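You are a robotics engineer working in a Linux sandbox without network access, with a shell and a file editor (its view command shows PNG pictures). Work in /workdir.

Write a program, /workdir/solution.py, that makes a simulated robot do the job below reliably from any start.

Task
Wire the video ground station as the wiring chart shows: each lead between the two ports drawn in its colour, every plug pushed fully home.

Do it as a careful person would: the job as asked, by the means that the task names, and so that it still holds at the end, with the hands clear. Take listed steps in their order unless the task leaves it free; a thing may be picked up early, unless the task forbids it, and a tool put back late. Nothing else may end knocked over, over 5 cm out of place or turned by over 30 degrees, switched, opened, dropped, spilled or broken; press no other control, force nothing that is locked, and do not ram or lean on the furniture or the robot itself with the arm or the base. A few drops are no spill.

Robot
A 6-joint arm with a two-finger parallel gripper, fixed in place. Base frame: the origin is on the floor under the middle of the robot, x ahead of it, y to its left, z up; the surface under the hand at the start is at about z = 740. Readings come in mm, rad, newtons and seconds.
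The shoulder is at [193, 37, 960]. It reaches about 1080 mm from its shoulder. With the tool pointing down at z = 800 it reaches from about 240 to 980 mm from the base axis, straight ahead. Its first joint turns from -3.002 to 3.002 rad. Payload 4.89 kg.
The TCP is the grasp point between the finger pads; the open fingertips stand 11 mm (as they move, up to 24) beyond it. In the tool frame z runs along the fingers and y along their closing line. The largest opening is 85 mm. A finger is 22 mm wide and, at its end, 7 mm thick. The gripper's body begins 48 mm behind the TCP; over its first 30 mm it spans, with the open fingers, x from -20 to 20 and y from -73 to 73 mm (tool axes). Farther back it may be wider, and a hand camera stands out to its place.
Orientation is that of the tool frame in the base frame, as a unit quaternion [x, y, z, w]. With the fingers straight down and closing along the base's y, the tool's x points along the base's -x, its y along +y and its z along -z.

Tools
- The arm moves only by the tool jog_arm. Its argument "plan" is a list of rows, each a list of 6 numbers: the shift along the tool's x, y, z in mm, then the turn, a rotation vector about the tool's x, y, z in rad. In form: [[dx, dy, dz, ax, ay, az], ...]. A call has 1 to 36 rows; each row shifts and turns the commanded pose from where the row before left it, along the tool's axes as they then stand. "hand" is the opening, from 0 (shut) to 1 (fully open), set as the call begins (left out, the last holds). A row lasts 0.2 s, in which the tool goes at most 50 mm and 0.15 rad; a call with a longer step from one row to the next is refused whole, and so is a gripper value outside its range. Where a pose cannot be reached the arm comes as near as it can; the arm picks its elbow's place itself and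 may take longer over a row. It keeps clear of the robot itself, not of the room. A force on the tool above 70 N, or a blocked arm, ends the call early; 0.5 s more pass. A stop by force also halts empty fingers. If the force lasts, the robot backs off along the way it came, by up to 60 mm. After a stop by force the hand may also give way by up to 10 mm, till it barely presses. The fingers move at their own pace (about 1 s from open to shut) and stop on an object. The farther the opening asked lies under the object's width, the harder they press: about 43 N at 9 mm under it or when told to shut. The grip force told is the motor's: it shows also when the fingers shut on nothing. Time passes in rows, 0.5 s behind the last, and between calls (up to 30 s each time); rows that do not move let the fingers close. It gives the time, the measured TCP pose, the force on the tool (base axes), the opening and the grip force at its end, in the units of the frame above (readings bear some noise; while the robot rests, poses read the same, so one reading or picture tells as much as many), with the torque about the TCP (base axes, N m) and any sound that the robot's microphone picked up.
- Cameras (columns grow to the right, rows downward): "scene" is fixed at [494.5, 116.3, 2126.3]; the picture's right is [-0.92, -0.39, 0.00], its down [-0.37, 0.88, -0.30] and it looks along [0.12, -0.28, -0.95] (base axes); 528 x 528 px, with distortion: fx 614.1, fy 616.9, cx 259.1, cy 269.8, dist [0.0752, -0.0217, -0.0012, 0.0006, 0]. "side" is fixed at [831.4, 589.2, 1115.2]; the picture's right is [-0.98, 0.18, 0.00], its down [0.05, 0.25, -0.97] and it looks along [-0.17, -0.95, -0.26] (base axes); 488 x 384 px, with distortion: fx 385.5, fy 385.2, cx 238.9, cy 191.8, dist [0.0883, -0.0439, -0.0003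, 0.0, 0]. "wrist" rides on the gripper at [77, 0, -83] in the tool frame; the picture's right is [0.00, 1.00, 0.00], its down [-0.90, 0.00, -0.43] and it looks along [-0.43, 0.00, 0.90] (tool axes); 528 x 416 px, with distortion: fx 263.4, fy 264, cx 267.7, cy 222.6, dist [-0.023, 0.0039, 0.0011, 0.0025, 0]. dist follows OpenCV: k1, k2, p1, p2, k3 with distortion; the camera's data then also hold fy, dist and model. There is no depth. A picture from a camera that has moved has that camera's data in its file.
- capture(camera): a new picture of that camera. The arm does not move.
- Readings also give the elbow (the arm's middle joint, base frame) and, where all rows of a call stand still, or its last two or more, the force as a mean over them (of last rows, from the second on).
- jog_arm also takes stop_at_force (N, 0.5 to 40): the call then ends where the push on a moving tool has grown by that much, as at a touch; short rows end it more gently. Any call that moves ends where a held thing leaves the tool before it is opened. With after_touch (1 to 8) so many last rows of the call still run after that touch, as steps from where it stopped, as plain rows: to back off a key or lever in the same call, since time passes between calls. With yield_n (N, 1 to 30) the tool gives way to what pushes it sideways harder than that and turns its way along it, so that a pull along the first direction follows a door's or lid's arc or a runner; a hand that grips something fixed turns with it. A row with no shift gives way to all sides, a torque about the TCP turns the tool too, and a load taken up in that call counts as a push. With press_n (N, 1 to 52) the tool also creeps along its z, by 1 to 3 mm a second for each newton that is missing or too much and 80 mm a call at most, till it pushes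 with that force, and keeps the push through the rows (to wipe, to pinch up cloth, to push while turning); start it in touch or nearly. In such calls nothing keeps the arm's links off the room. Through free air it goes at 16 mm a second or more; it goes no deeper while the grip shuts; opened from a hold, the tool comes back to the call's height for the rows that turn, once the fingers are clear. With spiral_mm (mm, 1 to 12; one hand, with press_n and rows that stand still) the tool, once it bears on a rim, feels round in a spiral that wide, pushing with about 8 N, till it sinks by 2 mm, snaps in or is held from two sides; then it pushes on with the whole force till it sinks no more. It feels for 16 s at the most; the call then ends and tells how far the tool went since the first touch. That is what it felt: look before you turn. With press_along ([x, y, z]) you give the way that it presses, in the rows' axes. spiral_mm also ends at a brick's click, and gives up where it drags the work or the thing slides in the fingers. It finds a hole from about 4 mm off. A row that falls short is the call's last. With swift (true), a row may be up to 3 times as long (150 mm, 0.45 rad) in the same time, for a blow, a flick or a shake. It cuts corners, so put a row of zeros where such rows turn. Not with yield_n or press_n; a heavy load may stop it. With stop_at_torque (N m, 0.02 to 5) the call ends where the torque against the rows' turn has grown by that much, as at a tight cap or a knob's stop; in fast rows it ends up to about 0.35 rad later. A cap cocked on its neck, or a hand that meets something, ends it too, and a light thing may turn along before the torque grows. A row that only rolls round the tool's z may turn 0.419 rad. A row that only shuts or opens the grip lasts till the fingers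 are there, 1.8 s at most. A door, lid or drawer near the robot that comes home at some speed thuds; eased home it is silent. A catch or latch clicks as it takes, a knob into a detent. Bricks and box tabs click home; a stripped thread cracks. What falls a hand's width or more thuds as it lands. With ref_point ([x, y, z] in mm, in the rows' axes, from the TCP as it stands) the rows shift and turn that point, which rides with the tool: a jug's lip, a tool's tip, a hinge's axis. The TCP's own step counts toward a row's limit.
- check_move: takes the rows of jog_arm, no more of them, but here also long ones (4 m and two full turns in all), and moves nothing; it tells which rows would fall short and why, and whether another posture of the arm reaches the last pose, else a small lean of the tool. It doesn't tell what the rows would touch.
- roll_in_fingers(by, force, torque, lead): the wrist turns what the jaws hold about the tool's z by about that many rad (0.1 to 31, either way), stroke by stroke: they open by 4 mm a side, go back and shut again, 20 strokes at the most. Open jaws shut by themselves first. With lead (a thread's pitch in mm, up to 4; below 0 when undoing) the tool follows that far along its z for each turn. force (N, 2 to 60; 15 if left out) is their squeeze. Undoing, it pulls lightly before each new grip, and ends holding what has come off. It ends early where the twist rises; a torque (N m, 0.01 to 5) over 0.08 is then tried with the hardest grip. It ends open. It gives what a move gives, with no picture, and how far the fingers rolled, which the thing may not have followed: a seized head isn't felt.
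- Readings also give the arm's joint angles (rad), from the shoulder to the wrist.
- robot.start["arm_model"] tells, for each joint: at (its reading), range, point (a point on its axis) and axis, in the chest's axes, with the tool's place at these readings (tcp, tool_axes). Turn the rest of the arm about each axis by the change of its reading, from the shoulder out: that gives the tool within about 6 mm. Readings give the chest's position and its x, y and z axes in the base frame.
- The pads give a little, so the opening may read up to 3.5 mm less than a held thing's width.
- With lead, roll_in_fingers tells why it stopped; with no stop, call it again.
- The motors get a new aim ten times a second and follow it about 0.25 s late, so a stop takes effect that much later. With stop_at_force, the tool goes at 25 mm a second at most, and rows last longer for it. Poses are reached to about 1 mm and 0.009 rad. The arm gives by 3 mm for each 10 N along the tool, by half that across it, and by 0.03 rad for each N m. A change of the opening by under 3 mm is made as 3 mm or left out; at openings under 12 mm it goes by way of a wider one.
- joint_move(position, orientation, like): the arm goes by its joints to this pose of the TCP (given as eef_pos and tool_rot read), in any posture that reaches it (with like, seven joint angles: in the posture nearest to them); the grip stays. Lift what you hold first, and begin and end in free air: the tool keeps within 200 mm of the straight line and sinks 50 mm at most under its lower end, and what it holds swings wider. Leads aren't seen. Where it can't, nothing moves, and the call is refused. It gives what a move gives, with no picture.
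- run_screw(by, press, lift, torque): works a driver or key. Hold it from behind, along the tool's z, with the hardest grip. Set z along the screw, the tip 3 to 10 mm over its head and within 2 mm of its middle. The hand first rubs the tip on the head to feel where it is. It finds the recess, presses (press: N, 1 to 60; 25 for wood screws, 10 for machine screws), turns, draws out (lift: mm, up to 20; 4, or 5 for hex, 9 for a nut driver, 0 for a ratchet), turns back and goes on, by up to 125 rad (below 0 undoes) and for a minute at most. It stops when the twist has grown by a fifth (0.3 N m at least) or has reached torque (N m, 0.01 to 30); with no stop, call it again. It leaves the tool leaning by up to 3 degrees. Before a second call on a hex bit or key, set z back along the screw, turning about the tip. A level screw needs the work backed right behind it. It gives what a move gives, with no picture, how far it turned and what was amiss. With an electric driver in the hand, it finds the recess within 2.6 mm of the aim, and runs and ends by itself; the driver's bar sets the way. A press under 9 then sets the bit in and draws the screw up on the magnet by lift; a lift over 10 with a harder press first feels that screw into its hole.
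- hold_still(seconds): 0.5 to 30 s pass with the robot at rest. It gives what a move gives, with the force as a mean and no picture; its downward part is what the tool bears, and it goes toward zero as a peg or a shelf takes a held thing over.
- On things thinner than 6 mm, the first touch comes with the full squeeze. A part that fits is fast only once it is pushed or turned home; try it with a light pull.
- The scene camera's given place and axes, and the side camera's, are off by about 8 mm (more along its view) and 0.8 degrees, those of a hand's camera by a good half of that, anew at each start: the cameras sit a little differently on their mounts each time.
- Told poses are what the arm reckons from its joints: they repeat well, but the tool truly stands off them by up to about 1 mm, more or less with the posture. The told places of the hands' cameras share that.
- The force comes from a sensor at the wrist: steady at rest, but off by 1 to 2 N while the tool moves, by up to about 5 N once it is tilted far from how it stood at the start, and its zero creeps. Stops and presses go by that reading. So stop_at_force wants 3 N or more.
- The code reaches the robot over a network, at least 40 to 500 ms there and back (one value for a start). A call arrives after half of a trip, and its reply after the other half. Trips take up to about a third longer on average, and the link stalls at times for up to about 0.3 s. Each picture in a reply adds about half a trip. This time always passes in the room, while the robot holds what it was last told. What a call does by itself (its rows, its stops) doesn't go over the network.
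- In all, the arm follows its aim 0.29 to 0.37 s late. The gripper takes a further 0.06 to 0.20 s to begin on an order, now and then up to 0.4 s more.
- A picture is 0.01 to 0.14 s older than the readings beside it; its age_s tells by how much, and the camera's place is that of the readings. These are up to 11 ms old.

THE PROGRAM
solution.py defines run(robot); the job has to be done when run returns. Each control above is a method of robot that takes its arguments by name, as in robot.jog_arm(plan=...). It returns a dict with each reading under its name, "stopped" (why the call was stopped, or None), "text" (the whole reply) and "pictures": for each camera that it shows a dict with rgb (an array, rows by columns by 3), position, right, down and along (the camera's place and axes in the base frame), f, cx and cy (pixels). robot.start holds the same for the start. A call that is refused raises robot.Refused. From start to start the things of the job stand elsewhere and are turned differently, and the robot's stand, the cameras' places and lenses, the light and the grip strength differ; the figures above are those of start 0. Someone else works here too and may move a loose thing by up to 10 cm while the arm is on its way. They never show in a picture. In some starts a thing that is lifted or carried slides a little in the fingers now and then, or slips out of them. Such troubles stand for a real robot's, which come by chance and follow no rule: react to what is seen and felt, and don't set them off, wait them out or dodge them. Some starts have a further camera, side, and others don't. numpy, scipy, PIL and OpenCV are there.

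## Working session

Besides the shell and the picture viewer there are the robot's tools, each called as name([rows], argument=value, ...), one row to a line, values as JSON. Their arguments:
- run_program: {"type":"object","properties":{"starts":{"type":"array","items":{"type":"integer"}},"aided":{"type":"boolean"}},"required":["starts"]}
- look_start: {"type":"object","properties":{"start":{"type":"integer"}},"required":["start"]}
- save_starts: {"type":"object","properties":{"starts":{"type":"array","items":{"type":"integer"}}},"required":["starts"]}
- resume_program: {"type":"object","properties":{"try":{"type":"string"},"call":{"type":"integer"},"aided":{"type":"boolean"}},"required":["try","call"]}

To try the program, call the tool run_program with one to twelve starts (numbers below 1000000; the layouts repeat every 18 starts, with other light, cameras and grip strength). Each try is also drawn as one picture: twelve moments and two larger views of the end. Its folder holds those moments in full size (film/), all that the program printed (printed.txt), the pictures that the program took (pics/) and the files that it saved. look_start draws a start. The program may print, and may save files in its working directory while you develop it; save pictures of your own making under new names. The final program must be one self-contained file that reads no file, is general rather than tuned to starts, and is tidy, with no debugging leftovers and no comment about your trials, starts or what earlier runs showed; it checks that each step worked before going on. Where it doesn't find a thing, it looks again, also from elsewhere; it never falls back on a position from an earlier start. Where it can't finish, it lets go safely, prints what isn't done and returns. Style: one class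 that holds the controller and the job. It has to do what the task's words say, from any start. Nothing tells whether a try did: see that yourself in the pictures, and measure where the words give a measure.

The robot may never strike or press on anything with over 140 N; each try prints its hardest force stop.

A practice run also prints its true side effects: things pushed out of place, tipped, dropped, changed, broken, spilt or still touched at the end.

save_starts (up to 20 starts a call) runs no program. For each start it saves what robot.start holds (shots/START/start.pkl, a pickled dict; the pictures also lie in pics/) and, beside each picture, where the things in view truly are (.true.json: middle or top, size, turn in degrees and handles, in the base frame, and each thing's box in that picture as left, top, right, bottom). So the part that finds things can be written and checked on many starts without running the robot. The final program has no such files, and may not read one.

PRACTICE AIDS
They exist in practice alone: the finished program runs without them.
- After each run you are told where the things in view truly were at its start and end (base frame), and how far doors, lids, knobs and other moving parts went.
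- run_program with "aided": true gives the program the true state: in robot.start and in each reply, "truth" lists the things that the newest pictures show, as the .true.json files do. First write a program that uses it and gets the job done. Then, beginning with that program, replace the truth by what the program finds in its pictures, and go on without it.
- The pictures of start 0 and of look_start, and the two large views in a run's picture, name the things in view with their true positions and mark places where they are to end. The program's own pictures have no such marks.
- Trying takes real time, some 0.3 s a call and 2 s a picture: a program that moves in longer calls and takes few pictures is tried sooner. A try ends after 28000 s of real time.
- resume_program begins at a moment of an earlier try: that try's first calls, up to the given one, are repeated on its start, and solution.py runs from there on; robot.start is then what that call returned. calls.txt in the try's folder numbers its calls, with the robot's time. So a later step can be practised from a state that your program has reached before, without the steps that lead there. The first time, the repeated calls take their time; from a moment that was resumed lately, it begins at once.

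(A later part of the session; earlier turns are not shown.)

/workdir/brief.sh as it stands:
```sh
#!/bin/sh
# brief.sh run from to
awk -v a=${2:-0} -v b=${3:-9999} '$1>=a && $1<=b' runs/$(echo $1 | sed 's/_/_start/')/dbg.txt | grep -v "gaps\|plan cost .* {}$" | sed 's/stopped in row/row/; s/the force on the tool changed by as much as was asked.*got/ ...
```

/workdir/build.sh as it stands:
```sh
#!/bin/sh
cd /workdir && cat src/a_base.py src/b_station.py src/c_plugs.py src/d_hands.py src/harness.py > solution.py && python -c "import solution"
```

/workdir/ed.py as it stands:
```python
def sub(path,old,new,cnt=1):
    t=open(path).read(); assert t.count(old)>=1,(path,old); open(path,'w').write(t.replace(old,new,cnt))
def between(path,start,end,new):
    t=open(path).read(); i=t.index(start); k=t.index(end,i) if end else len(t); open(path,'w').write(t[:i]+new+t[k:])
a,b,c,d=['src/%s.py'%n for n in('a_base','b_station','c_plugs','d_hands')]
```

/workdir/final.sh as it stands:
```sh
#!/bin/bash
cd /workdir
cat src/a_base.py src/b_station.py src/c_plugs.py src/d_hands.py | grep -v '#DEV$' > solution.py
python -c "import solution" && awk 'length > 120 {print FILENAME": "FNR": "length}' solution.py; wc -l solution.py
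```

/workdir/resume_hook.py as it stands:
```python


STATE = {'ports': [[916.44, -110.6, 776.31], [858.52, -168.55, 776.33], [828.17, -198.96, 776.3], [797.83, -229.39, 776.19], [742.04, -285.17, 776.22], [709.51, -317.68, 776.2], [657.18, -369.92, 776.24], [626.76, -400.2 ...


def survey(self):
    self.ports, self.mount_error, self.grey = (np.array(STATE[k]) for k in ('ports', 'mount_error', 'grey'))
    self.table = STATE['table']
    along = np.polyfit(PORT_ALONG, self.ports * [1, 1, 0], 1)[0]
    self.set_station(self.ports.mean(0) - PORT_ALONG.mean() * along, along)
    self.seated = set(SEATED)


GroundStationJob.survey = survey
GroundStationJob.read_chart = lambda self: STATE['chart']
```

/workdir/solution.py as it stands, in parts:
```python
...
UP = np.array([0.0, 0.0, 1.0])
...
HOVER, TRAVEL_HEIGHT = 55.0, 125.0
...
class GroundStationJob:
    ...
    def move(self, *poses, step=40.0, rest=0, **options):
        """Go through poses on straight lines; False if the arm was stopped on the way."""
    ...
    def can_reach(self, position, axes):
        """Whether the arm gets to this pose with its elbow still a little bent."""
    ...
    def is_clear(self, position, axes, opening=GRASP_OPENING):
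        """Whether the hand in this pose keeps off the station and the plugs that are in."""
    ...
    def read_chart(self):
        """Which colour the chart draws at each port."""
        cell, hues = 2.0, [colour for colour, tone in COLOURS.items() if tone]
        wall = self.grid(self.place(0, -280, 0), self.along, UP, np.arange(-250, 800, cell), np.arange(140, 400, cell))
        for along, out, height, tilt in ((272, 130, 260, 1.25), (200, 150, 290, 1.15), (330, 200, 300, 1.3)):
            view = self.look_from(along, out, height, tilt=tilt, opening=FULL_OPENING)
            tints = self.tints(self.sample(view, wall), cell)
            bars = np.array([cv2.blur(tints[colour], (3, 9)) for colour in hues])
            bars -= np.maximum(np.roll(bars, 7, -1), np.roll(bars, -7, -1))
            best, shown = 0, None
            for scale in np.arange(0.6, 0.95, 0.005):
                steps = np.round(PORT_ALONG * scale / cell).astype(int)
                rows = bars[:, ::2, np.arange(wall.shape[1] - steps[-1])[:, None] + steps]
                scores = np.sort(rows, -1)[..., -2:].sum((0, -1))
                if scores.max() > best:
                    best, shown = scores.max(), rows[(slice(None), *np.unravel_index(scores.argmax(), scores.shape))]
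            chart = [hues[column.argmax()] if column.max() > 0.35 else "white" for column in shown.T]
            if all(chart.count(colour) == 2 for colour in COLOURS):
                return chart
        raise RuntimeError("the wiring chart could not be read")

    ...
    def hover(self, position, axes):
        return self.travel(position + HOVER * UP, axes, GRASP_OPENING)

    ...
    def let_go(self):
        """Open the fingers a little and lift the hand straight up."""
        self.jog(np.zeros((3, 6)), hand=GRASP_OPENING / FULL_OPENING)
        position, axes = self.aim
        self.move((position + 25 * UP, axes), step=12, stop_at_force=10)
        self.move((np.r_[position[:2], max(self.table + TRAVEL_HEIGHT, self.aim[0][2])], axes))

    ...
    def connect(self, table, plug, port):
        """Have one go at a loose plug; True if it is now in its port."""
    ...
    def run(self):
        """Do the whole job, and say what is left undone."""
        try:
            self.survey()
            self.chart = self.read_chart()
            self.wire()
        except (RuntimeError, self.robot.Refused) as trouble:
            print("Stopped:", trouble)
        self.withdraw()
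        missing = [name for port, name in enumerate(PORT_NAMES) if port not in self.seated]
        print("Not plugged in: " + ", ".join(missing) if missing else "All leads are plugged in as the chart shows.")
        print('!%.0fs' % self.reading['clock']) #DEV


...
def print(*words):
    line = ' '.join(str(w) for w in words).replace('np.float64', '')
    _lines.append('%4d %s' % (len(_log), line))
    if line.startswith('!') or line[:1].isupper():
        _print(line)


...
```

```bash
cd /workdir && ./brief.sh 020_121 | head -60
```

```text
 4 white try 9 541s [584. 44.] -100 q 0.94
 6 close: q 1.00 room 8.8 -3
 6 rake 24 21
 9 raking at height 4.6 [0.5, 0.0, 0.1]
 10 raked None [0.4, -0.2, -0.2]
 17 white try 9 565s [580. 110.] -90 q 0.99
 19 close: q 1.00 room 59.6 -3
 21 seen [579.5 108. 4.9] yaw -90 heights [-0.7 -0.3] q 1.00
 24 down: short -0.9 [0.1, 0.0, 2.0] [ 0. -0.4 -0.9]
 25 width 12.9 [-21.4 -0.1 17.8] [-1. -0. -0.008]
 29 held: edges [-1.25 -1.25 -1. ] w 12.9
 32 push 9: gap 4.6 None [0.1 0.3] [0.2, -0.5, -0.9]
 33 push 24: gap -1.2 snap [ 0.3 -0.5] [0.0, 0.4, -1.0]
 39 ASTRAY [-1.3 3.9 -2.2]
 40 All leads are plugged in as the chart shows.
 40 !614s
```

```bash
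cd /workdir && ./build.sh && cat resume_hook.py >> solution.py && echo 'SEATED = {0, 1, 2, 3, 4, 5, 6, 8}' >> solution.py
```

```text
(no output)
```

resume_program(try="runs/016_start121", call=200)

```text
start 121: the program ran to its end; ended at 522 s after 50 calls; force stops 0; side effects: none; picture: runs/021_start121/film.png
truly, at the start (base frame, mm): red lead middle [777.0, 14.0, 744.0]; red plug middle [884.0, -25.0, 746.0], turned -127.0 degrees; red plug middle [815.0, -70.0, 746.0], turned -127.0 degrees; green lead middle [718.0, -43.0, 742.0]; green plug middle [779.0, -124.0, 746.0], turned -166.0 degrees; green plug middle [704.0, -147.0, 746.0], turned -166.0 degrees; purple lead middle [592.0, -197.0, 742.0]; purple plug middle [689.0, -233.0, 746.0], turned -133.0 degrees; purple plug middle [635.0, -292.0, 746.0], turned -133.0 degrees; yellow lead middle [480.0, -225.0, 742.0]; yellow plug middle [535.0, -315.0, 746.0], turned -171.0 degrees; yellow plug middle [456.0, -328.0, 746.0], turned -171.0 degrees; white lead middle [362.0, -432.0, 742.0]; white plug middle [462.0, -465.0, 746.0], turned -130.0 degrees; white plug middle [411.0, -526.0, 746.0], turned -130.0 degrees
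truly, at the end (base frame, mm): red lead middle [811.0, -64.0, 760.0]; red plug middle [907.0, -101.0, 776.0], turned -135.0 degrees; red plug middle [849.0, -159.0, 776.0], turned -135.0 degrees; green lead middle [711.0, -167.0, 757.0]; green plug middle [819.0, -189.0, 776.0], turned -135.0 degrees; green plug middle [732.0, -275.0, 776.0], turned -135.0 degrees; purple lead middle [659.0, -232.0, 756.0]; purple plug middle [788.0, -220.0, 776.0], turned -135.0 degrees; purple plug middle [648.0, -360.0, 776.0], turned -135.0 degrees; yellow lead middle [596.0, -281.0, 757.0]; yellow plug middle [701.0, -310.0, 776.0], turned -135.0 degrees; yellow plug middle [619.0, -392.0, 776.0], turned -135.0 degrees; white lead middle [489.0, -388.0, 758.0]; white plug middle [588.0, -423.0, 776.0], turned -135.0 degrees; white plug middle [523.0, -488.0, 776.0], turned -135.0 degrees
All leads are plugged in as the chart shows.
!521s
cpu 7 try 2
```

```bash
cd /workdir && ./brief.sh 021_121 | head -60; ls runs/021_start121/pics | grep png | tr '\n' ' '
```

```text
 4 yellow try 7 420s [486. 165.] -40 q 0.91
 6 close: q 1.00 room 14.2 -3
 8 seen [486.1 162.3 5. ] yaw -36 heights [-0.6 -0.7] q 1.00
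 11 down: short -1.0 [-0.2, 0.7, 1.6] [ 0. 0.2 -1. ]
 12 width 12.9 [-21.7 -0.1 17.9] [-1. -0. -0.]
 16 held: edges [ 0. -0.25 -0.25] w 12.9
 19 push 9: gap 5.2 None [-0.2 0.7] [0.2, 0.2, 0.0]
 20 push 24: gap -0.5 snap [-0.2 0.1] [-0.6, 1.3, -1.8]
 27 white try 9 471s [656. 56.] -50 q 0.87
 29 close: q 1.00 room 49.1 -3
 31 seen [651.9 54.6 5. ] yaw -44 heights [-0.6 -0.3] q 1.00
 34 down: short -0.9 [0.2, 0.8, 3.7] [-0.2 -1.1 -0.9]
 35 width 12.9 [-20.1 0.6 18.2] [-1. -0. 0.004]
 39 held: edges [-0.25 -0.25 0.25] w 12.9
 42 push 9: gap 4.9 None [0.4 0.6] [-0.5, 0.5, -1.3]
 43 push 24: gap -0.9 snap [ 0.4 -0.2] [-0.5, 0.3, -1.0]
 50 All leads are plugged in as the chart shows.
 50 !521s
240_wrist.png 242_wrist.png 244_wrist.png 247_wrist.png 249_wrist.png 258_wrist.png 267_wrist.png 269_wrist.png 272_wrist.png 274_wrist.png 282_wrist.png 292_wrist.png 294_wrist.png 
```

```bash
cd /workdir && ./build.sh
```

```text
(no output)
```

run_program(starts=[1008,1012,1018,1019,1021,1024,2016,2019,2026,2027,2029,2033])

```text
start 1008: the program ran to its end; ended at 644 s after 270 calls; force stops 0; side effects: none; picture: runs/022_start1008/film.png
truly, at the start (base frame, mm): red lead middle [706.0, -26.0, 743.0]; red plug middle [794.0, -79.0, 746.0], turned -144.0 degrees; red plug middle [729.0, -126.0, 746.0], turned -145.0 degrees; green lead middle [692.0, -90.0, 742.0]; green plug middle [789.0, -124.0, 746.0], turned -132.0 degrees; green plug middle [735.0, -183.0, 746.0], turned -132.0 degrees; purple lead middle [545.0, -205.0, 742.0]; purple plug middle [647.0, -189.0, 746.0], turned -104.0 degrees; purple plug middle [628.0, -267.0, 746.0], turned -104.0 degrees; yellow lead middle [440.0, -290.0, 742.0]; yellow plug middle [538.0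, -329.0, 746.0], turned -134.0 degrees; yellow plug middle [482.0, -387.0, 746.0], turned -134.0 degrees; white lead middle [324.0, -353.0, 742.0]; white plug middle [413.0, -409.0, 746.0], turned -145.0 degrees; white plug middle [348.0, -455.0, 746.0], turned -145.0 degrees
truly, at the end (base frame, mm): red lead middle [813.0, -64.0, 758.0]; red plug middle [907.0, -101.0, 776.0], turned -135.0 degrees; red plug middle [849.0, -159.0, 776.0], turned -135.0 degrees; green lead middle [711.0, -168.0, 757.0]; green plug middle [819.0, -189.0, 776.0], turned -135.0 degrees; green plug middle [732.0, -276.0, 776.0], turned -135.0 degrees; purple lead middle [658.0, -231.0, 760.0]; purple plug middle [788.0, -220.0, 776.0], turned -135.0 degrees; purple plug middle [647.0, -361.0, 776.0], turned -135.0 degrees; yellow lead middle [594.0, -284.0, 758.0]; yellow plug middle [701.0, -310.0, 776.0], turned -135.0 degrees; yellow plug middle [619.0, -393.0, 776.0], turned -135.0 degrees; white lead middle [489.0, -388.0, 758.0]; white plug middle [588.0, -423.0, 776.0], turned -135.0 degrees; white plug middle [523.0, -488.0, 776.0], turned -135.0 degrees
All leads are plugged in as the chart shows.
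!644s
cpu 45 try 11 shift by 1

start 1012: the program ran to its end; ended at 720 s after 333 calls; force stops 0; side effects: none; picture: runs/022_start1012/film.png
truly, at the start (base frame, mm): red lead middle [716.0, -33.0, 742.0]; red plug middle [812.0, -70.0, 746.0], turned -134.0 degrees; red plug middle [757.0, -127.0, 746.0], turned -134.0 degrees; green lead middle [629.0, -182.0, 742.0]; green plug middle [730.0, -206.0, 746.0], turned -126.0 degrees; green plug middle [683.0, -270.0, 746.0], turned -126.0 degrees; purple lead middle [483.0, -211.0, 743.0]; purple plug middle [569.0, -269.0, 746.0], turned -147.0 degrees; purple plug middle [501.0, -312.0, 746.0], turned -147.0 degrees; yellow lead middle [508.0, -303.0, 742.0]; yellow plug middle [599.0, -357.0, 746.0], turned -143.0 degrees; yellow plug middle [535.0, -405.0, 746.0], turned -143.0 degrees; white lead middle [354.0, -318.0, 742.0]; white plug middle [428.0, -393.0, 746.0], turned -157.0 degrees; white plug middle [354.0, -423.0, 746.0], turned -157.0 degrees
truly, at the end (base frame, mm): red lead middle [741.0, -135.0, 757.0]; red plug middle [836.0, -172.0, 776.0], turned -135.0 degrees; red plug middle [778.0, -230.0, 776.0], turned -135.0 degrees; green lead middle [639.0, -239.0, 758.0]; green plug middle [748.0, -260.0, 776.0], turned -135.0 degrees; green plug middle [662.0, -346.0, 776.0], turned -135.0 degrees; purple lead middle [589.0, -299.0, 761.0]; purple plug middle [717.0, -290.0, 776.0], turned -135.0 degrees; purple plug middle [577.0, -431.0, 776.0], turned -135.0 degrees; yellow lead middle [524.0, -354.0, 757.0]; yellow plug middle [631.0, -380.0, 776.0], turned -135.0 degrees; yellow plug middle [548.0, -463.0, 776.0], turned -135.0 degrees; white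 lead middle [417.0, -460.0, 757.0]; white plug middle [518.0, -494.0, 776.0], turned -135.0 degrees; white plug middle [453.0, -559.0, 776.0], turned -135.0 degrees
All leads are plugged in as the chart shows.
!719s
cpu 45 try 14 shift by 2 spiral 2 STOP 2 ASTRAY 4

start 1018: the program ran to its end; ended at 528 s after 267 calls; force stops 0; side effects: none; picture: runs/022_start1018/film.png
truly, at the start (base frame, mm): red lead middle [670.0, -148.0, 742.0]; red plug middle [773.0, -140.0, 746.0], turned -109.0 degrees; red plug middle [748.0, -216.0, 746.0], turned -109.0 degrees; green lead middle [837.0, -152.0, 742.0]; green plug middle [929.0, -184.0, 746.0], turned -133.0 degrees; green plug middle [874.0, -243.0, 746.0], turned -133.0 degrees; purple lead middle [607.0, -337.0, 742.0]; purple plug middle [702.0, -350.0, 746.0], turned -110.0 degrees; purple plug middle [674.0, -425.0, 746.0], turned -110.0 degrees; yellow lead middle [457.0, -331.0, 741.0]; yellow plug middle [558.0, -363.0, 746.0], turned -130.0 degrees; yellow plug middle [507.0, -424.0, 746.0], turned -130.0 degrees; white lead middle [412.0, -471.0, 742.0]; white plug middle [491.0, -540.0, 746.0], turned -153.0 degrees; white plug middle [420.0, -576.0, 746.0], turned -153.0 degrees
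truly, at the end (base frame, mm): red lead middle [857.0, -161.0, 758.0]; red plug middle [942.0, -207.0, 776.0], turned -135.0 degrees; red plug middle [884.0, -265.0, 776.0], turned -135.0 degrees; green lead middle [752.0, -274.0, 759.0]; green plug middle [854.0, -295.0, 776.0], turned -136.0 degrees; green plug middle [768.0, -382.0, 776.0], turned -135.0 degrees; purple lead middle [699.0, -333.0, 757.0]; purple plug middle [824.0, -326.0, 776.0], turned -135.0 degrees; purple plug middle [683.0, -466.0, 776.0], turned -135.0 degrees; yellow lead middle [629.0, -390.0, 757.0]; yellow plug middle [737.0, -416.0, 776.0], turned -135.0 degrees; yellow plug middle [654.0, -499.0, 776.0], turned -135.0 degrees; white lead middle [524.0, -494.0, 758.0]; white plug middle [624.0, -529.0, 776.0], turned -135.0 degrees; white plug middle [559.0, -594.0, 776.0], turned -135.0 degrees
All leads are plugged in as the chart shows.
!528s
cpu 42 try 11 bad width 1 ASTRAY 1

start 1019: the program ran to its end; ended at 571 s after 255 calls; force stops 0; side effects: none; picture: runs/022_start1019/film.png
truly, at the start (base frame, mm): red lead middle [656.0, -96.0, 742.0]; red plug middle [746.0, -148.0, 746.0], turned -143.0 degrees; red plug middle [682.0, -196.0, 746.0], turned -143.0 degrees; green lead middle [543.0, -184.0, 742.0]; green plug middle [637.0, -227.0, 746.0], turned -137.0 degrees; green plug middle [578.0, -281.0, 746.0], turned -137.0 degrees; purple lead middle [394.0, -236.0, 742.0]; purple plug middle [498.0, -233.0, 746.0], turned -111.0 degrees; purple plug middle [469.0, -308.0, 746.0], turned -111.0 degrees; yellow lead middle [344.0, -370.0, 742.0]; yellow plug middle [449.0, -381.0, 746.0], turned -118.0 degrees; yellow plug middle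 [411.0, -452.0, 746.0], turned -118.0 degrees; white lead middle [201.0, -385.0, 742.0]; white plug middle [266.0, -468.0, 746.0], turned -164.0 degrees; white plug middle [189.0, -490.0, 746.0], turned -164.0 degrees
truly, at the end (base frame, mm): red lead middle [671.0, -136.0, 757.0]; red plug middle [766.0, -172.0, 776.0], turned -135.0 degrees; red plug middle [708.0, -230.0, 776.0], turned -135.0 degrees; green lead middle [570.0, -238.0, 757.0]; green plug middle [677.0, -260.0, 776.0], turned -135.0 degrees; green plug middle [591.0, -346.0, 776.0], turned -135.0 degrees; purple lead middle [517.0, -302.0, 759.0]; purple plug middle [647.0, -291.0, 776.0], turned -135.0 degrees; purple plug middle [506.0, -431.0, 776.0], turned -135.0 degrees; yellow lead middle [452.0, -355.0, 757.0]; yellow plug middle [560.0, -381.0, 776.0], turned -135.0 degrees; yellow plug middle [477.0, -463.0, 776.0], turned -135.0 degrees; white lead middle [346.0, -459.0, 761.0]; white plug middle [447.0, -494.0, 776.0], turned -135.0 degrees; white plug middle [382.0, -559.0, 776.0], turned -136.0 degrees
All leads are plugged in as the chart shows.
!571s
cpu 41 try 10 spiral 2 STOP 1 ASTRAY 3 relaxed 1

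start 1021: the program ran to its end; ended at 561 s after 254 calls; force stops 0; side effects: none; picture: runs/022_start1021/film.png
truly, at the start (base frame, mm): red lead middle [777.0, 14.0, 744.0]; red plug middle [884.0, -25.0, 746.0], turned -127.0 degrees; red plug middle [815.0, -70.0, 746.0], turned -127.0 degrees; green lead middle [718.0, -43.0, 742.0]; green plug middle [779.0, -124.0, 746.0], turned -166.0 degrees; green plug middle [704.0, -147.0, 746.0], turned -166.0 degrees; purple lead middle [592.0, -197.0, 742.0]; purple plug middle [689.0, -233.0, 746.0], turned -133.0 degrees; purple plug middle [635.0, -292.0, 746.0], turned -133.0 degrees; yellow lead middle [480.0, -225.0, 742.0]; yellow plug middle [535.0, -315.0, 746.0], turned -171.0 degrees; yellow plug middle [456.0, -328.0, 746.0], turned -171.0 degrees; white lead middle [362.0, -432.0, 742.0]; white plug middle [462.0, -465.0, 746.0], turned -130.0 degrees; white plug middle [411.0, -526.0, 746.0], turned -130.0 degrees
truly, at the end (base frame, mm): red lead middle [812.0, -65.0, 758.0]; red plug middle [907.0, -101.0, 776.0], turned -135.0 degrees; red plug middle [849.0, -159.0, 776.0], turned -135.0 degrees; green lead middle [711.0, -167.0, 757.0]; green plug middle [819.0, -189.0, 776.0], turned -135.0 degrees; green plug middle [732.0, -276.0, 776.0], turned -135.0 degrees; purple lead middle [659.0, -232.0, 756.0]; purple plug middle [788.0, -220.0, 776.0], turned -135.0 degrees; purple plug middle [648.0, -360.0, 776.0], turned -135.0 degrees; yellow lead middle [596.0, -281.0, 757.0]; yellow plug middle [701.0, -310.0, 776.0], turned -135.0 degrees; yellow plug middle [619.0, -392.0, 776.0], turned -135.0 degrees; white lead middle [489.0, -388.0, 758.0];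 white plug middle [588.0, -423.0, 776.0], turned -135.0 degrees; white plug middle [523.0, -488.0, 776.0], turned -135.0 degrees
All leads are plugged in as the chart shows.
!561s
cpu 40 try 10 ASTRAY 2

start 1024: the program ran to its end; ended at 594 s after 287 calls; force stops 0; side effects: none; picture: runs/022_start1024/film.png
truly, at the start (base frame, mm): red lead middle [785.0, 53.0, 742.0]; red plug middle [882.0, 20.0, 746.0], turned -132.0 degrees; red plug middle [829.0, -40.0, 746.0], turned -132.0 degrees; green lead middle [671.0, -49.0, 742.0]; green plug middle [764.0, -93.0, 746.0], turned -138.0 degrees; green plug middle [704.0, -147.0, 746.0], turned -138.0 degrees; purple lead middle [555.0, -230.0, 742.0]; purple plug middle [658.0, -238.0, 746.0], turned -117.0 degrees; purple plug middle [622.0, -310.0, 746.0], turned -117.0 degrees; yellow lead middle [445.0, -350.0, 742.0]; yellow plug middle [548.0, -329.0, 746.0], turned -101.0 degrees; yellow plug middle [533.0, -408.0, 746.0], turned -101.0 degrees; white lead middle [336.0, -494.0, 742.0]; white plug middle [440.0, -479.0, 746.0], turned -104.0 degrees; white plug middle [421.0, -556.0, 746.0], turned -104.0 degrees
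truly, at the end (base frame, mm): red lead middle [812.0, -64.0, 760.0]; red plug middle [907.0, -101.0, 776.0], turned -135.0 degrees; red plug middle [849.0, -159.0, 776.0], turned -135.0 degrees; green lead middle [711.0, -167.0, 757.0]; green plug middle [819.0, -189.0, 776.0], turned -135.0 degrees; green plug middle [732.0, -276.0, 776.0], turned -135.0 degrees; purple lead middle [660.0, -231.0, 756.0]; purple plug middle [788.0, -220.0, 776.0], turned -135.0 degrees; purple plug middle [648.0, -360.0, 776.0], turned -135.0 degrees; yellow lead middle [595.0, -283.0, 757.0]; yellow plug middle [701.0, -310.0, 776.0], turned -135.0 degrees; yellow plug middle [619.0, -392.0, 776.0], turned -135.0 degrees; white lead middle [541.0, -382.0, 766.0]; white plug middle [588.0, -423.0, 776.0], turned -136.0 degrees; white plug middle [523.0, -488.0, 776.0], turned -135.0 degrees
All leads are plugged in as the chart shows.
!593s
cpu 44 try 12 shift by 2 STOP 1

start 2016: the program ran to its end; ended at 542 s after 270 calls; force stops 0; side effects: none; picture: runs/022_start2016/film.png
truly, at the start (base frame, mm): red lead middle [706.0, -26.0, 743.0]; red plug middle [794.0, -79.0, 746.0], turned -144.0 degrees; red plug middle [729.0, -126.0, 746.0], turned -145.0 degrees; green lead middle [692.0, -90.0, 742.0]; green plug middle [789.0, -124.0, 746.0], turned -132.0 degrees; green plug middle [735.0, -183.0, 746.0], turned -132.0 degrees; purple lead middle [545.0, -205.0, 742.0]; purple plug middle [647.0, -189.0, 746.0], turned -104.0 degrees; purple plug middle [628.0, -267.0, 746.0], turned -104.0 degrees; yellow lead middle [440.0, -290.0, 742.0]; yellow plug middle [538.0, -329.0, 746.0], turned -134.0 degrees; yellow plug middle [482.0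, -387.0, 746.0], turned -134.0 degrees; white lead middle [324.0, -353.0, 742.0]; white plug middle [413.0, -409.0, 746.0], turned -145.0 degrees; white plug middle [348.0, -455.0, 746.0], turned -145.0 degrees
truly, at the end (base frame, mm): red lead middle [813.0, -64.0, 758.0]; red plug middle [907.0, -101.0, 776.0], turned -135.0 degrees; red plug middle [849.0, -159.0, 776.0], turned -135.0 degrees; green lead middle [711.0, -168.0, 757.0]; green plug middle [819.0, -190.0, 776.0], turned -135.0 degrees; green plug middle [732.0, -276.0, 776.0], turned -135.0 degrees; purple lead middle [658.0, -231.0, 760.0]; purple plug middle [788.0, -220.0, 776.0], turned -135.0 degrees; purple plug middle [647.0, -361.0, 776.0], turned -135.0 degrees; yellow lead middle [593.0, -284.0, 758.0]; yellow plug middle [701.0, -310.0, 776.0], turned -135.0 degrees; yellow plug middle [619.0, -393.0, 776.0], turned -135.0 degrees; white lead middle [489.0, -388.0, 758.0]; white plug middle [588.0, -423.0, 776.0], turned -135.0 degrees; white plug middle [523.0, -488.0, 776.0], turned -135.0 degrees
All leads are plugged in as the chart shows.
!542s
cpu 42 try 11 shift by 1

start 2019: the program ran to its end; ended at 548 s after 255 calls; force stops 0; side effects: none; picture: runs/022_start2019/film.png
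truly, at the start (base frame, mm): red lead middle [854.0, -46.0, 742.0]; red plug middle [952.0, -79.0, 746.0], turned -132.0 degrees; red plug middle [898.0, -139.0, 746.0], turned -132.0 degrees; green lead middle [678.0, -127.0, 742.0]; green plug middle [771.0, -172.0, 746.0], turned -139.0 degrees; green plug middle [711.0, -225.0, 746.0], turned -139.0 degrees; purple lead middle [525.0, -239.0, 742.0]; purple plug middle [627.0, -256.0, 746.0], turned -122.0 degrees; purple plug middle [584.0, -324.0, 746.0], turned -122.0 degrees; yellow lead middle [488.0, -362.0, 743.0]; yellow plug middle [588.0, -397.0, 746.0], turned -132.0 degrees; yellow plug middle [535.0, -456.0, 746.0], turned -133.0 degrees; white lead middle [395.0, -410.0, 744.0]; white plug middle [476.0, -474.0, 746.0], turned -151.0 degrees; white plug middle [407.0, -516.0, 746.0], turned -150.0 degrees
truly, at the end (base frame, mm): red lead middle [813.0, -135.0, 759.0]; red plug middle [907.0, -172.0, 776.0], turned -135.0 degrees; red plug middle [849.0, -230.0, 776.0], turned -135.0 degrees; green lead middle [711.0, -238.0, 757.0]; green plug middle [819.0, -260.0, 776.0], turned -135.0 degrees; green plug middle [732.0, -346.0, 776.0], turned -135.0 degrees; purple lead middle [658.0, -302.0, 760.0]; purple plug middle [788.0, -290.0, 776.0], turned -135.0 degrees; purple plug middle [648.0, -431.0, 776.0], turned -135.0 degrees; yellow lead middle [587.0, -363.0, 758.0]; yellow plug middle [701.0, -380.0, 776.0], turned -135.0 degrees; yellow plug middle [619.0, -463.0, 776.0], turned -135.0 degrees; white lead middle [505.0, -448.0, 760.0]; white plug middle [588.0, -493.0, 776.0], turned -135.0 degrees; white plug middle [523.0, -558.0, 776.0], turned -135.0 degrees
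All leads are plugged in as the chart shows.
!548s
cpu 40 try 10 ASTRAY 3 relaxed 1

start 2026: the program ran to its end; ended at 586 s after 270 calls; force stops 0; side effects: none; picture: runs/022_start2026/film.png
truly, at the start (base frame, mm): red lead middle [670.0, -148.0, 742.0]; red plug middle [773.0, -140.0, 746.0], turned -109.0 degrees; red plug middle [748.0, -216.0, 746.0], turned -109.0 degrees; green lead middle [837.0, -152.0, 742.0]; green plug middle [929.0, -184.0, 746.0], turned -133.0 degrees; green plug middle [874.0, -243.0, 746.0], turned -133.0 degrees; purple lead middle [607.0, -337.0, 742.0]; purple plug middle [702.0, -350.0, 746.0], turned -110.0 degrees; purple plug middle [674.0, -425.0, 746.0], turned -110.0 degrees; yellow lead middle [457.0, -331.0, 741.0]; yellow plug middle [558.0, -363.0, 746.0], turned -130.0 degrees; yellow plug middle [507.0, -424.0, 746.0], turned -130.0 degrees; white lead middle [412.0, -471.0, 742.0]; white plug middle [491.0, -540.0, 746.0], turned -153.0 degrees; white plug middle [420.0, -576.0, 746.0], turned -153.0 degrees; landing pad middle [203.0, -811.0, 741.0], its own corners [[209.0, -581.0, 741.0], [-25.0, -809.0, 741.0], [210.0, -1042.0, 741.0], [260.0, -836.0, 741.0]], 88% lying open
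truly, at the end (base frame, mm): red lead middle [859.0, -161.0, 758.0]; red plug middle [942.0, -207.0, 776.0], turned -135.0 degrees; red plug middle [884.0, -265.0, 776.0], turned -135.0 degrees; green lead middle [756.0, -271.0, 759.0]; green plug middle [854.0, -295.0, 776.0], turned -135.0 degrees; green plug middle [768.0, -382.0, 776.0], turned -135.0 degrees; purple lead middle [699.0, -333.0, 757.0]; purple plug middle [824.0, -326.0, 776.0], turned -135.0 degrees; purple plug middle [683.0, -466.0, 776.0], turned -135.0 degrees; yellow lead middle [629.0, -390.0, 757.0]; yellow plug middle [737.0, -416.0, 776.0], turned -135.0 degrees; yellow plug middle [654.0, -498.0, 776.0], turned -135.0 degrees; white lead middle [524.0, -494.0, 758.0]; white plug middle [624.0, -529.0, 776.0], turned -135.0 degrees; white plug middle [559.0, -594.0, 776.0], turned -135.0 degrees
All leads are plugged in as the chart shows.
!586s
cpu 41 try 11 shift by 1

start 2027: the program ran to its end; ended at 496 s after 254 calls; force stops 0; side effects: none; picture: runs/022_start2027/film.png
truly, at the start (base frame, mm): red lead middle [656.0, -96.0, 742.0]; red plug middle [746.0, -148.0, 746.0], turned -143.0 degrees; red plug middle [682.0, -196.0, 746.0], turned -143.0 degrees; green lead middle [543.0, -184.0, 742.0]; green plug middle [637.0, -227.0, 746.0], turned -137.0 degrees; green plug middle [578.0, -281.0, 746.0], turned -137.0 degrees; purple lead middle [394.0, -236.0, 742.0]; purple plug middle [498.0, -233.0, 746.0], turned -111.0 degrees; purple plug middle [469.0, -308.0, 746.0], turned -111.0 degrees; yellow lead middle [344.0, -370.0, 742.0]; yellow plug middle [449.0, -381.0, 746.0], turned -118.0 degrees; yellow plug middle [411.0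, -452.0, 746.0], turned -118.0 degrees; white lead middle [201.0, -385.0, 742.0]; white plug middle [266.0, -468.0, 746.0], turned -164.0 degrees; white plug middle [189.0, -490.0, 746.0], turned -164.0 degrees
truly, at the end (base frame, mm): red lead middle [671.0, -135.0, 758.0]; red plug middle [766.0, -172.0, 776.0], turned -135.0 degrees; red plug middle [708.0, -230.0, 776.0], turned -135.0 degrees; green lead middle [569.0, -238.0, 757.0]; green plug middle [677.0, -260.0, 776.0], turned -135.0 degrees; green plug middle [591.0, -346.0, 776.0], turned -135.0 degrees; purple lead middle [517.0, -302.0, 760.0]; purple plug middle [647.0, -290.0, 776.0], turned -135.0 degrees; purple plug middle [506.0, -431.0, 776.0], turned -135.0 degrees; yellow lead middle [452.0, -355.0, 758.0]; yellow plug middle [560.0, -380.0, 776.0], turned -135.0 degrees; yellow plug middle [477.0, -463.0, 776.0], turned -135.0 degrees; white lead middle [347.0, -458.0, 760.0]; white plug middle [447.0, -494.0, 776.0], turned -135.0 degrees; white plug middle [382.0, -559.0, 776.0], turned -135.0 degrees
All leads are plugged in as the chart shows.
!495s
cpu 38 try 10 ASTRAY 1

start 2029: the program ran to its end; ended at 491 s after 253 calls; force stops 0; side effects: none; picture: runs/022_start2029/film.png
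truly, at the start (base frame, mm): red lead middle [777.0, 14.0, 744.0]; red plug middle [884.0, -25.0, 746.0], turned -127.0 degrees; red plug middle [815.0, -70.0, 746.0], turned -127.0 degrees; green lead middle [718.0, -43.0, 742.0]; green plug middle [779.0, -124.0, 746.0], turned -166.0 degrees; green plug middle [704.0, -147.0, 746.0], turned -166.0 degrees; purple lead middle [592.0, -197.0, 742.0]; purple plug middle [689.0, -233.0, 746.0], turned -133.0 degrees; purple plug middle [635.0, -292.0, 746.0], turned -133.0 degrees; yellow lead middle [480.0, -225.0, 742.0]; yellow plug middle [535.0, -315.0, 746.0], turned -171.0 degrees; yellow plug middle [456.0, -328.0, 746.0], turned -171.0 degrees; white lead middle [362.0, -432.0, 742.0]; white plug middle [462.0, -465.0, 746.0], turned -130.0 degrees; white plug middle [411.0, -526.0, 746.0], turned -130.0 degrees
truly, at the end (base frame, mm): red lead middle [812.0, -64.0, 760.0]; red plug middle [907.0, -101.0, 776.0], turned -135.0 degrees; red plug middle [849.0, -159.0, 776.0], turned -135.0 degrees; green lead middle [711.0, -167.0, 757.0]; green plug middle [819.0, -189.0, 776.0], turned -135.0 degrees; green plug middle [732.0, -275.0, 776.0], turned -135.0 degrees; purple lead middle [659.0, -232.0, 756.0]; purple plug middle [788.0, -220.0, 776.0], turned -135.0 degrees; purple plug middle [648.0, -360.0, 776.0], turned -135.0 degrees; yellow lead middle [596.0, -281.0, 757.0]; yellow plug middle [701.0, -310.0, 776.0], turned -135.0 degrees; yellow plug middle [619.0, -392.0, 776.0], turned -135.0 degrees; white lead middle [489.0, -388.0, 758.0]; white plug middle [588.0, -423.0, 776.0], turned -135.0 degrees; white plug middle [523.0, -488.0, 776.0], turned -135.0 degrees
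All leads are plugged in as the chart shows.
!490s
cpu 39 try 10

start 2033: the program ran to its end; ended at 560 s after 252 calls; force stops 0; side effects: none; picture: runs/022_start2033/film.png
truly, at the start (base frame, mm): red lead middle [801.0, -107.0, 742.0]; red plug middle [871.0, -183.0, 746.0], turned -160.0 degrees; red plug middle [796.0, -210.0, 746.0], turned -160.0 degrees; green lead middle [671.0, -177.0, 742.0]; green plug middle [742.0, -253.0, 746.0], turned -160.0 degrees; green plug middle [667.0, -280.0, 746.0], turned -160.0 degrees; purple lead middle [467.0, -336.0, 742.0]; purple plug middle [569.0, -351.0, 746.0], turned -121.0 degrees; purple plug middle [528.0, -419.0, 746.0], turned -121.0 degrees; yellow lead middle [350.0, -445.0, 742.0]; yellow plug middle [454.0, -424.0, 746.0], turned -100.0 degrees; yellow plug middle [439.0, -503.0, 746.0], turned -100.0 degrees; white lead middle [287.0, -546.0, 742.0]; white plug middle [377.0, -600.0, 746.0], turned -143.0 degrees; white plug middle [313.0, -648.0, 746.0], turned -143.0 degrees
truly, at the end (base frame, mm): red lead middle [741.0, -206.0, 758.0]; red plug middle [836.0, -242.0, 776.0], turned -135.0 degrees; red plug middle [778.0, -300.0, 776.0], turned -135.0 degrees; green lead middle [639.0, -310.0, 758.0]; green plug middle [748.0, -331.0, 776.0], turned -135.0 degrees; green plug middle [662.0, -417.0, 776.0], turned -135.0 degrees; purple lead middle [586.0, -372.0, 762.0]; purple plug middle [717.0, -361.0, 776.0], turned -135.0 degrees; purple plug middle [577.0, -502.0, 776.0], turned -135.0 degrees; yellow lead middle [523.0, -425.0, 759.0]; yellow plug middle [631.0, -451.0, 776.0], turned -135.0 degrees; yellow plug middle [548.0, -534.0, 776.0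], turned -135.0 degrees; white lead middle [418.0, -530.0, 758.0]; white plug middle [517.0, -564.0, 776.0], turned -135.0 degrees; white plug middle [452.0, -629.0, 776.0], turned -135.0 degrees
truly, parts that move: door lever turns from 0 (shut) to 40 (open) degrees: -0 at the start, -0 to -0 on the way, -0 at the end
All leads are plugged in as the chart shows.
!560s
cpu 40 try 10
```

```bash
cd /workdir && for s in 1012 1019; do echo == $s; ./brief.sh 022_$s | grep -B7 -A4 -E 'spiral|STOP' | cut -c1-130; done
```

```text
== 1012
 162 white try 9 344s [533. 169.] -60 q 0.88
 164 close: q 1.00 room 75.8 -3
 166 seen [530.8 166.2 5.3] yaw -55 heights [-0.3 -0.3] q 0.89
 169 down: short -0.7 [-0.2, 0.5, 1.3] [ 0.2 -0.5 -0.7]
 170 width 12.8 [-21. -0.3 18.3] [-1. 0. 0.007]
 174 held: edges [-0.5 -0.25 0.25] w 12.8
 177 push 9: gap 12.5 None [-0.1 -0.2] [-0.3, 1.4, 0.8]
 178 STOP row 10: it sank and bears again, or is held from two sides; the commanded pose is now the measured one None
 178 spiral: gap 4.1 row 10: it sank and bears again, or is held from two sides; the commanded pose is now the measured one
 179 push 24: gap -1.7 snap [-0.4 -0.8] [-0.3, 0.1, -1.3]
 186 purple try 6 400s [339. 139.] -10 q 0.95
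 188 close: q 1.00 room -0.9 -3
 190 seen [339.3 137.7 4.7] yaw -9 heights [-0.9 -0.6] q 1.00
--
 208 yellow try 5 443s [296. 50.] 20 q 0.88
 210 close: q 1.00 room 26.6 -3
 212 seen [297.2 50.2 5.1] yaw 15 heights [-0.5 -0.3] q 1.00
 215 down: short -0.8 [-1.2, 1.2, 4.2] [-0.5 0.1 -0.8]
 216 width 12.8 [-22. -0.2 18. ] [-1. 0. -0.004]
 220 held: edges [-0.25 -0.25 0.25] w 12.8
 223 push 9: gap 12.7 None [-0.6 -0.4] [-0.7, 0.4, 0.4]
 224 STOP row 10: it sank and bears again, or is held from two sides; the commanded pose is now the measured one None
 224 spiral: gap 3.8 row 10: it sank and bears again, or is held from two sides; the commanded pose is now the measured one
 225 push 24: gap -2.1 snap [-0.3 -0.6] [0.4, 1.0, 0.8]
 232 purple try 3 493s [263. 122.] -20 q 0.97
 234 close: q 1.00 room -3.0 -3
 235 shift by hold at 50.0 1 room 10.0
== 1019
 209 white try 9 448s [641. 190.] -80 q 0.80
 211 close: q 1.00 room 80.7 -3
 213 seen [640.2 188.9 5.3] yaw -82 heights [-0.3 -0.1] q 0.97
 215 down: short -1.1 [-0.2, 0.2, 2.6] [ 0. -0.4 -1.1]
 216 width 12.8 [-21.3 -0. 17.8] [-1. -0. -0.002]
 220 held: edges [0.25 0.25 0.75] w 12.8
 223 push 9: gap 8.5 None [0.3 0.4] [1.8, -2.1, 1.1]
 224 spiral: gap 2.6 None
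 225 push 24: gap -6.1 snap [-0.3 -1.5] [-2.2, -0.6, 1.3]
 232 yellow try 5 518s [371. 78.] 0 q 0.87
 234 close: q 1.00 room 5.5 -3
 236 seen [369.4 77.8 4.7] yaw 1 heights [-0.9 -0.8] q 1.00
 239 down: short -1.2 [0.0, 0.7, 1.6] [ 0.3 -0.6 -1.2]
 240 width 12.8 [-21. 0.3 17.5] [-1. 0. -0.009]
 244 held: edges [-0.25 -0.25 0.25] w 12.8
 246 push 9: gap 12.7 None [0. 0.] [0.4, 0.5, 0.6]
 247 STOP row 10: it sank and bears again, or is held from two sides; the commanded pose is now the measured one None
 247 spiral: gap 4.0 row 10: it sank and bears again, or is held from two sides; the commanded pose is now the measured one
 248 push 24: gap -5.0 snap [-0.3 -0.9] [-0.2, 1.4, -1.3]
 255 All leads are plugged in as the chart shows.
 255 !571s
```

```bash
cd /workdir && ./build.sh && cat resume_hook.py >> solution.py && cat >> solution.py <<'E'
SEATED = {0, 1, 2, 3, 4, 5, 6}
_J = GroundStationJob
_loose, _check_hold, _n = _J.loose_plugs, _J.check_hold, {'loose': 0, 'hold': 0}


def loose_plugs(self, table):
    _n['loose'] += 1
    return {} if _n['loose'] == 1 else _loose(self, table)


def check_hold(self, held):
    _n['hold'] += 1
    if _n['hold'] == 2:
        raise RuntimeError('test')
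    return _check_hold(self, held)


_J.loose_plugs, _J.check_hold = loose_plugs, check_hold
E
```

```text
(no output)
```

resume_program(try="runs/016_start121", call=200)

```text
start 121: the program ran to its end; ended at 532 s after 63 calls; force stops 0; side effects: none; picture: runs/023_start121/film.png
truly, at the start (base frame, mm): red lead middle [777.0, 14.0, 744.0]; red plug middle [884.0, -25.0, 746.0], turned -127.0 degrees; red plug middle [815.0, -70.0, 746.0], turned -127.0 degrees; green lead middle [718.0, -43.0, 742.0]; green plug middle [779.0, -124.0, 746.0], turned -166.0 degrees; green plug middle [704.0, -147.0, 746.0], turned -166.0 degrees; purple lead middle [592.0, -197.0, 742.0]; purple plug middle [689.0, -233.0, 746.0], turned -133.0 degrees; purple plug middle [635.0, -292.0, 746.0], turned -133.0 degrees; yellow lead middle [480.0, -225.0, 742.0]; yellow plug middle [535.0, -315.0, 746.0], turned -171.0 degrees; yellow plug middle [456.0, -328.0, 746.0], turned -171.0 degrees; white lead middle [362.0, -432.0, 742.0]; white plug middle [462.0, -465.0, 746.0], turned -130.0 degrees; white plug middle [411.0, -526.0, 746.0], turned -130.0 degrees
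truly, at the end (base frame, mm): red lead middle [811.0, -64.0, 760.0]; red plug middle [907.0, -101.0, 776.0], turned -135.0 degrees; red plug middle [849.0, -159.0, 776.0], turned -135.0 degrees; green lead middle [711.0, -167.0, 757.0]; green plug middle [819.0, -189.0, 776.0], turned -135.0 degrees; green plug middle [732.0, -275.0, 776.0], turned -135.0 degrees; purple lead middle [659.0, -232.0, 756.0]; purple plug middle [788.0, -220.0, 776.0], turned -135.0 degrees; purple plug middle [648.0, -360.0, 776.0], turned -135.0 degrees; yellow lead middle [596.0, -281.0, 757.0]; yellow plug middle [701.0, -310.0, 776.0], turned -135.0 degrees; yellow plug middle [619.0, -392.0, 776.0], turned -135.0 degrees; white lead middle [482.0, -356.0, 751.0]; white plug middle [588.0, -423.0, 776.0], turned -135.0 degrees; white plug middle [482.0, -447.0, 746.0], turned -144.0 degrees; landing pad middle [167.0, -705.0, 741.0], its own corners [[174.0, -475.0, 741.0], [-60.0, -703.0, 741.0], [174.0, -936.0, 741.0], [225.0, -730.0, 741.0]], 88% lying open
Stopped: test
Not plugged in: screen VIDEO
!532s
cpu 8 try 2 ASTRAY 1 SEARCH 1
```

```bash
cd /workdir && cat runs/023_start121/dbg.txt | cut -c1-220; tail -8 runs/023_start121/calls.txt
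```

```text
   4   gaps 0:1.5/0.039/1.00 1:1.5/0.045/1.00 2:1.5/0.046/1.00 3:1.2/0.049/1.00 4:1.2/0.045/1.00 5:0.8/0.057/1.00 6:0.8/0.042/1.00
   4   SEARCH
  26   plan cost 0.03 {}
  26 yellow try 7 448s [488. 163.] -40 q 0.98
  28   close: q 1.00 room 13.7 -3
  30   seen [486.1 162.4   5.1] yaw -36 heights [-0.5 -0.6] q 1.00
  33   down: short -0.8 [0.2, 0.4, 0.2] [-0.2 -0.5 -0.8]
  34   width 12.9 [-21.1   0.2  17.9] [-1.    -0.    -0.003]
  38   held: edges [-0.75 -0.75 -0.75] w 12.9
  41   push 9: gap 5.0 None [0.2 0.1] [0.2, 0.0, -0.3]
  42   push 24: gap -0.6 snap [-0.2 -0. ] [-0.4, 0.7, -0.9]
  48   ASTRAY [-2.3  3.2 -1.2]
  49   gaps 8:0.5/0.081/1.00 9:6.8/0.001/0.02 9:4.8/0.000/0.03 9:5.2/0.001/0.34 7:0.2/0.003/0.00 7:5.5/0.004/0.00 7:7.5/0.002/0.00 0:1.2/0.041/1.00 1:1.2/0.045/1.00 2:1.5/0.036/1.00 3:1.2/0.041/1.00 4:0.5/0.045/1.00 5:0.
  49   plan cost 0.01 {}
  49 white try 9 497s [656.  57.] -50 q 0.84
  51   close: q 1.00 room 56.6 -3
  53   seen [651.9  54.3   4.5] yaw -44 heights [-1.1 -1. ] q 1.00
  55   down: short -0.9 [0.1, -0.2, 0.5] [ 0.3 -0.4 -0.9]
  56   width 12.9 [-21.2  -0.5  17.9] [-1.    -0.    -0.006]
  59 Stopped: test
  63 Not plugged in: screen VIDEO
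  63 !532s
256 513.7 s jog_arm
257 515.8 s jog_arm
258 518.6 s jog_arm
259 522.4 s jog_arm
260 526.5 s jog_arm
261 528.5 s jog_arm
262 530.4 s jog_arm
263 531.6 s jog_arm
```

```bash
cd /workdir && ./brief.sh 022_1018 | grep -B5 -A6 'bad width'; grep -h 'held: edges' runs/022_*/dbg.txt | awk '{print $0}' | python -c "
import sys,re
v=[[float(x) for x in re.findall(r'-?\d+\.?\d*',l.split('edges')[1])] for l in sys.stdin]
import numpy as np; v=np.array(v); print(len(v), np.abs(v[:,:3]).max(1).round(2).max(), np.sort(np.abs(v[:,:3]).max(1))[-8:], v[:,3].min())"
python - <<'E'
from ed import *
sub(c, "            best, shown = 0, None\n", "            best, shown = -np.inf, None\n")
sub(d, "except (RuntimeError, self.robot.Refused) as trouble:", "except (RuntimeError, ValueError, self.robot.Refused) as trouble:")
E
./final.sh; python lint.py | grep -v 'no doc'; sed -n '/def carry/,/def pick/p;/def shift/,/def connect/p;/def wire/,$p' solution.py
```

```text
 230 plan cost 0.99 {1: (141, 132, 20, 0.62)}
 230 red try 1 463s [141. 132.] 20 q 0.62
 232 close: q 0.84 room -3.0 -3
 234 seen [137.6 132.5 3.8] yaw 26 heights [-1.8 -1.3] q 0.81
 237 down: short 9.7 [-0.1, 0.1, 1.3] [-0.1 -0.1 9.7]
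 237 bad width 21.2
 244 plan cost 2.00 {1: (146, 129, -20, 0.64)}
 244 red try 1 483s [146. 129.] -20 q 0.64
 246 close: q 0.76 room -0.7 -3
 248 seen [144.1 128.6 4.1] yaw -16 heights [-1.5 -0.9] q 0.72
 251 down: short -1.2 [-0.1, 0.0, 0.1] [ 0.1 0.1 -1.2]
 252 width 13.0 [-21.4 -0. 17.7] [-1. -0. -0.]
120 3.0 [1.25 1.25 1.25 1.25 1.25 2.25 2.5  3.  ] 11.2
1077 solution.py
undefined move step
undefined move rest
undefined attrs set() unused attrs set()
    def carry(self, *poses):
        """Move what the fingers hold; False if its cord caught or it left the fingers."""
        return self.move(*poses, step=20, stop_at_force=6.5)

    def back_out(self):
        """Draw the held plug back along the table, so that a cord lying across its pin is not lifted with it."""
        position, axes = self.aim
        raised = position + 3 * UP
        behind = raised + 25 * self.level(self.bearing(axes[:, 0]))
        if self.is_clear(behind, axes) and self.can_reach(behind + (HOVER + 10) * UP, axes):
            self.carry((raised, axes), (behind, axes))

    def lift(self, height):
        """Raise what the fingers hold and draw it back from the devices."""
        position, axes = self.aim
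        lifted = np.r_[position[:2], self.table + height]
        drawn_back = lifted - max(85 - self.station_coordinates(lifted)[1], 0) * self.inward
        return self.carry((lifted, axes), (drawn_back, axes))

    def pick(self, view, plug):
    def shift(self, table, plug, setbacks):
        """Move a plug that can't be taken well to a bare spot, by whatever part of its lead is free."""
        holds = [(plug.front - back * plug.direction, plug.direction, back) for back in (21, 15, 27, 33)]
        holds += self.trace_cord(table, plug)
        costs = [1.5 * max(3 - self.room_on(table, plug.colour, point, direction), 0) + 0.07 * back
                 + self.dice.uniform(0, 1 + 2 * setbacks) for point, direction, back in holds]
        for (point, direction, back), sense in itertools.product((holds[k] for k in np.argsort(costs)), (1, -1)):
            pose = self.hold_pose(point, sense * direction)
            if pose and self.hover(*pose):
                if self.grip(*pose) and 1.0 < self.reading["width"] < 13.9:
                    trail = min(back + 10, 95) if back > 35 else 0
                    self.put_down(table, plug, self.pose()[0][2] - self.table, trail, sense)
                    return
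                self.let_go()
                break
        if self.station_coordinates(plug.front - GRASP_SETBACK * plug.direction)[1] < 70:
            self.rake(plug)

    def rake(self, plug):
        """Drag a plug that lies too near the devices out onto the table, with the fingertips behind it or on it."""
        axes = self.hand_axes(self.heading, 0.18)
        tips = self.finger_reach(GRASP_OPENING) * axes[:, 2]
        for behind, back in itertools.product(range(24, -12, -4), (21, 12, 30, 2, 40)):
            point = plug.front - back * plug.direction + behind * self.inward
            position = np.r_[point[:2], self.table + 9] - tips
            if self.is_clear(position, axes) and self.can_reach(position + (HOVER + 10) * UP, axes):
                if self.hover(position, axes):
                    if self.move((position + 12 * UP, axes), step=15, stop_at_force=8):
                        self.move((position - 9 * UP, axes), step=1.5, stop_at_force=4)
                        self.move((self.aim[0] - 75 * self.inward, axes), step=5, stop_at_force=12)
                    self.let_go()
                return

    def connect(self, table, plug, port):
    def wire(self):
        """Put in one plug after another, looking over the whole table before each."""
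        for _ in range(45):
            places = sorted((110, 480), key=lambda along: abs(along - self.station_coordinates(self.aim[0])[0]))
            views = [self.overview(along) for along in places]
            table = self.map_table(views)
            if not self.check_seated(table, views):
                continue
            if len(self.seated) == len(PORT_NAMES):
                return
            loose = self.loose_plugs(table)
            if not loose:
                table = self.map_table(self.search(table))
                loose = self.loose_plugs(table)
            if loose:
                port = self.next_port(table, loose)
                if self.connect(table, loose[port], port):
                    self.seated.add(port)
                else:
                    self.setbacks[port] += 1

    def withdraw(self):
        """Lay down whatever the fingers still hold and lift the hand clear."""
        position, axes = self.aim
        if self.reading["width"] < 14 and self.reading["grip_force"] > 5:
            self.move((np.r_[position[:2], self.table + 24], axes), step=3, stop_at_force=5)
        if self.aim[0][2] < self.table + TRAVEL_HEIGHT - 5:
            self.let_go()

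    def run(self):
        """Do the whole job, and say what is left undone."""
        try:
            self.survey()
            self.chart = self.read_chart()
            self.wire()
        except (RuntimeError, ValueError, self.robot.Refused) as trouble:
            print("Stopped:", trouble)
        self.withdraw()
        missing = [name for port, name in enumerate(PORT_NAMES) if port not in self.seated]
        print("Not plugged in: " + ", ".join(missing) if missing else "All leads are plugged in as the chart shows.")


def run(robot):
    GroundStationJob(robot).run()
```

```bash
cd /workdir && python - <<'E'
from ed import *
s=open(d).read()
i=s.index("            if self.is_clear(position, axes) and self.can_reach(position + (HOVER + 10) * UP, axes):\n                print('  rake'")
j=s.index("    def connect(")
s=s[:i]+'''            if not self.is_clear(position, axes) or not self.can_reach(position + (HOVER + 10) * UP, axes):
                continue
            print('  rake', behind, back) #DEV
            if self.hover(position, axes) and self.move((position + 12 * UP, axes), step=15, stop_at_force=8):
                self.move((position - 9 * UP, axes), step=1.5, stop_at_force=4)
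                self.move((self.aim[0] - 75 * self.inward, axes), step=5, stop_at_force=12)
            self.let_go()
            return

'''+s[j:]
open(d,'w').write(s)
E
./final.sh; cp solution.py final_v2.py; cat resume_hook.py >> solution.py && echo 'SEATED = {0, 1, 2, 3, 4, 5, 6, 7, 8}' >> solution.py
```

```text
1077 solution.py
```

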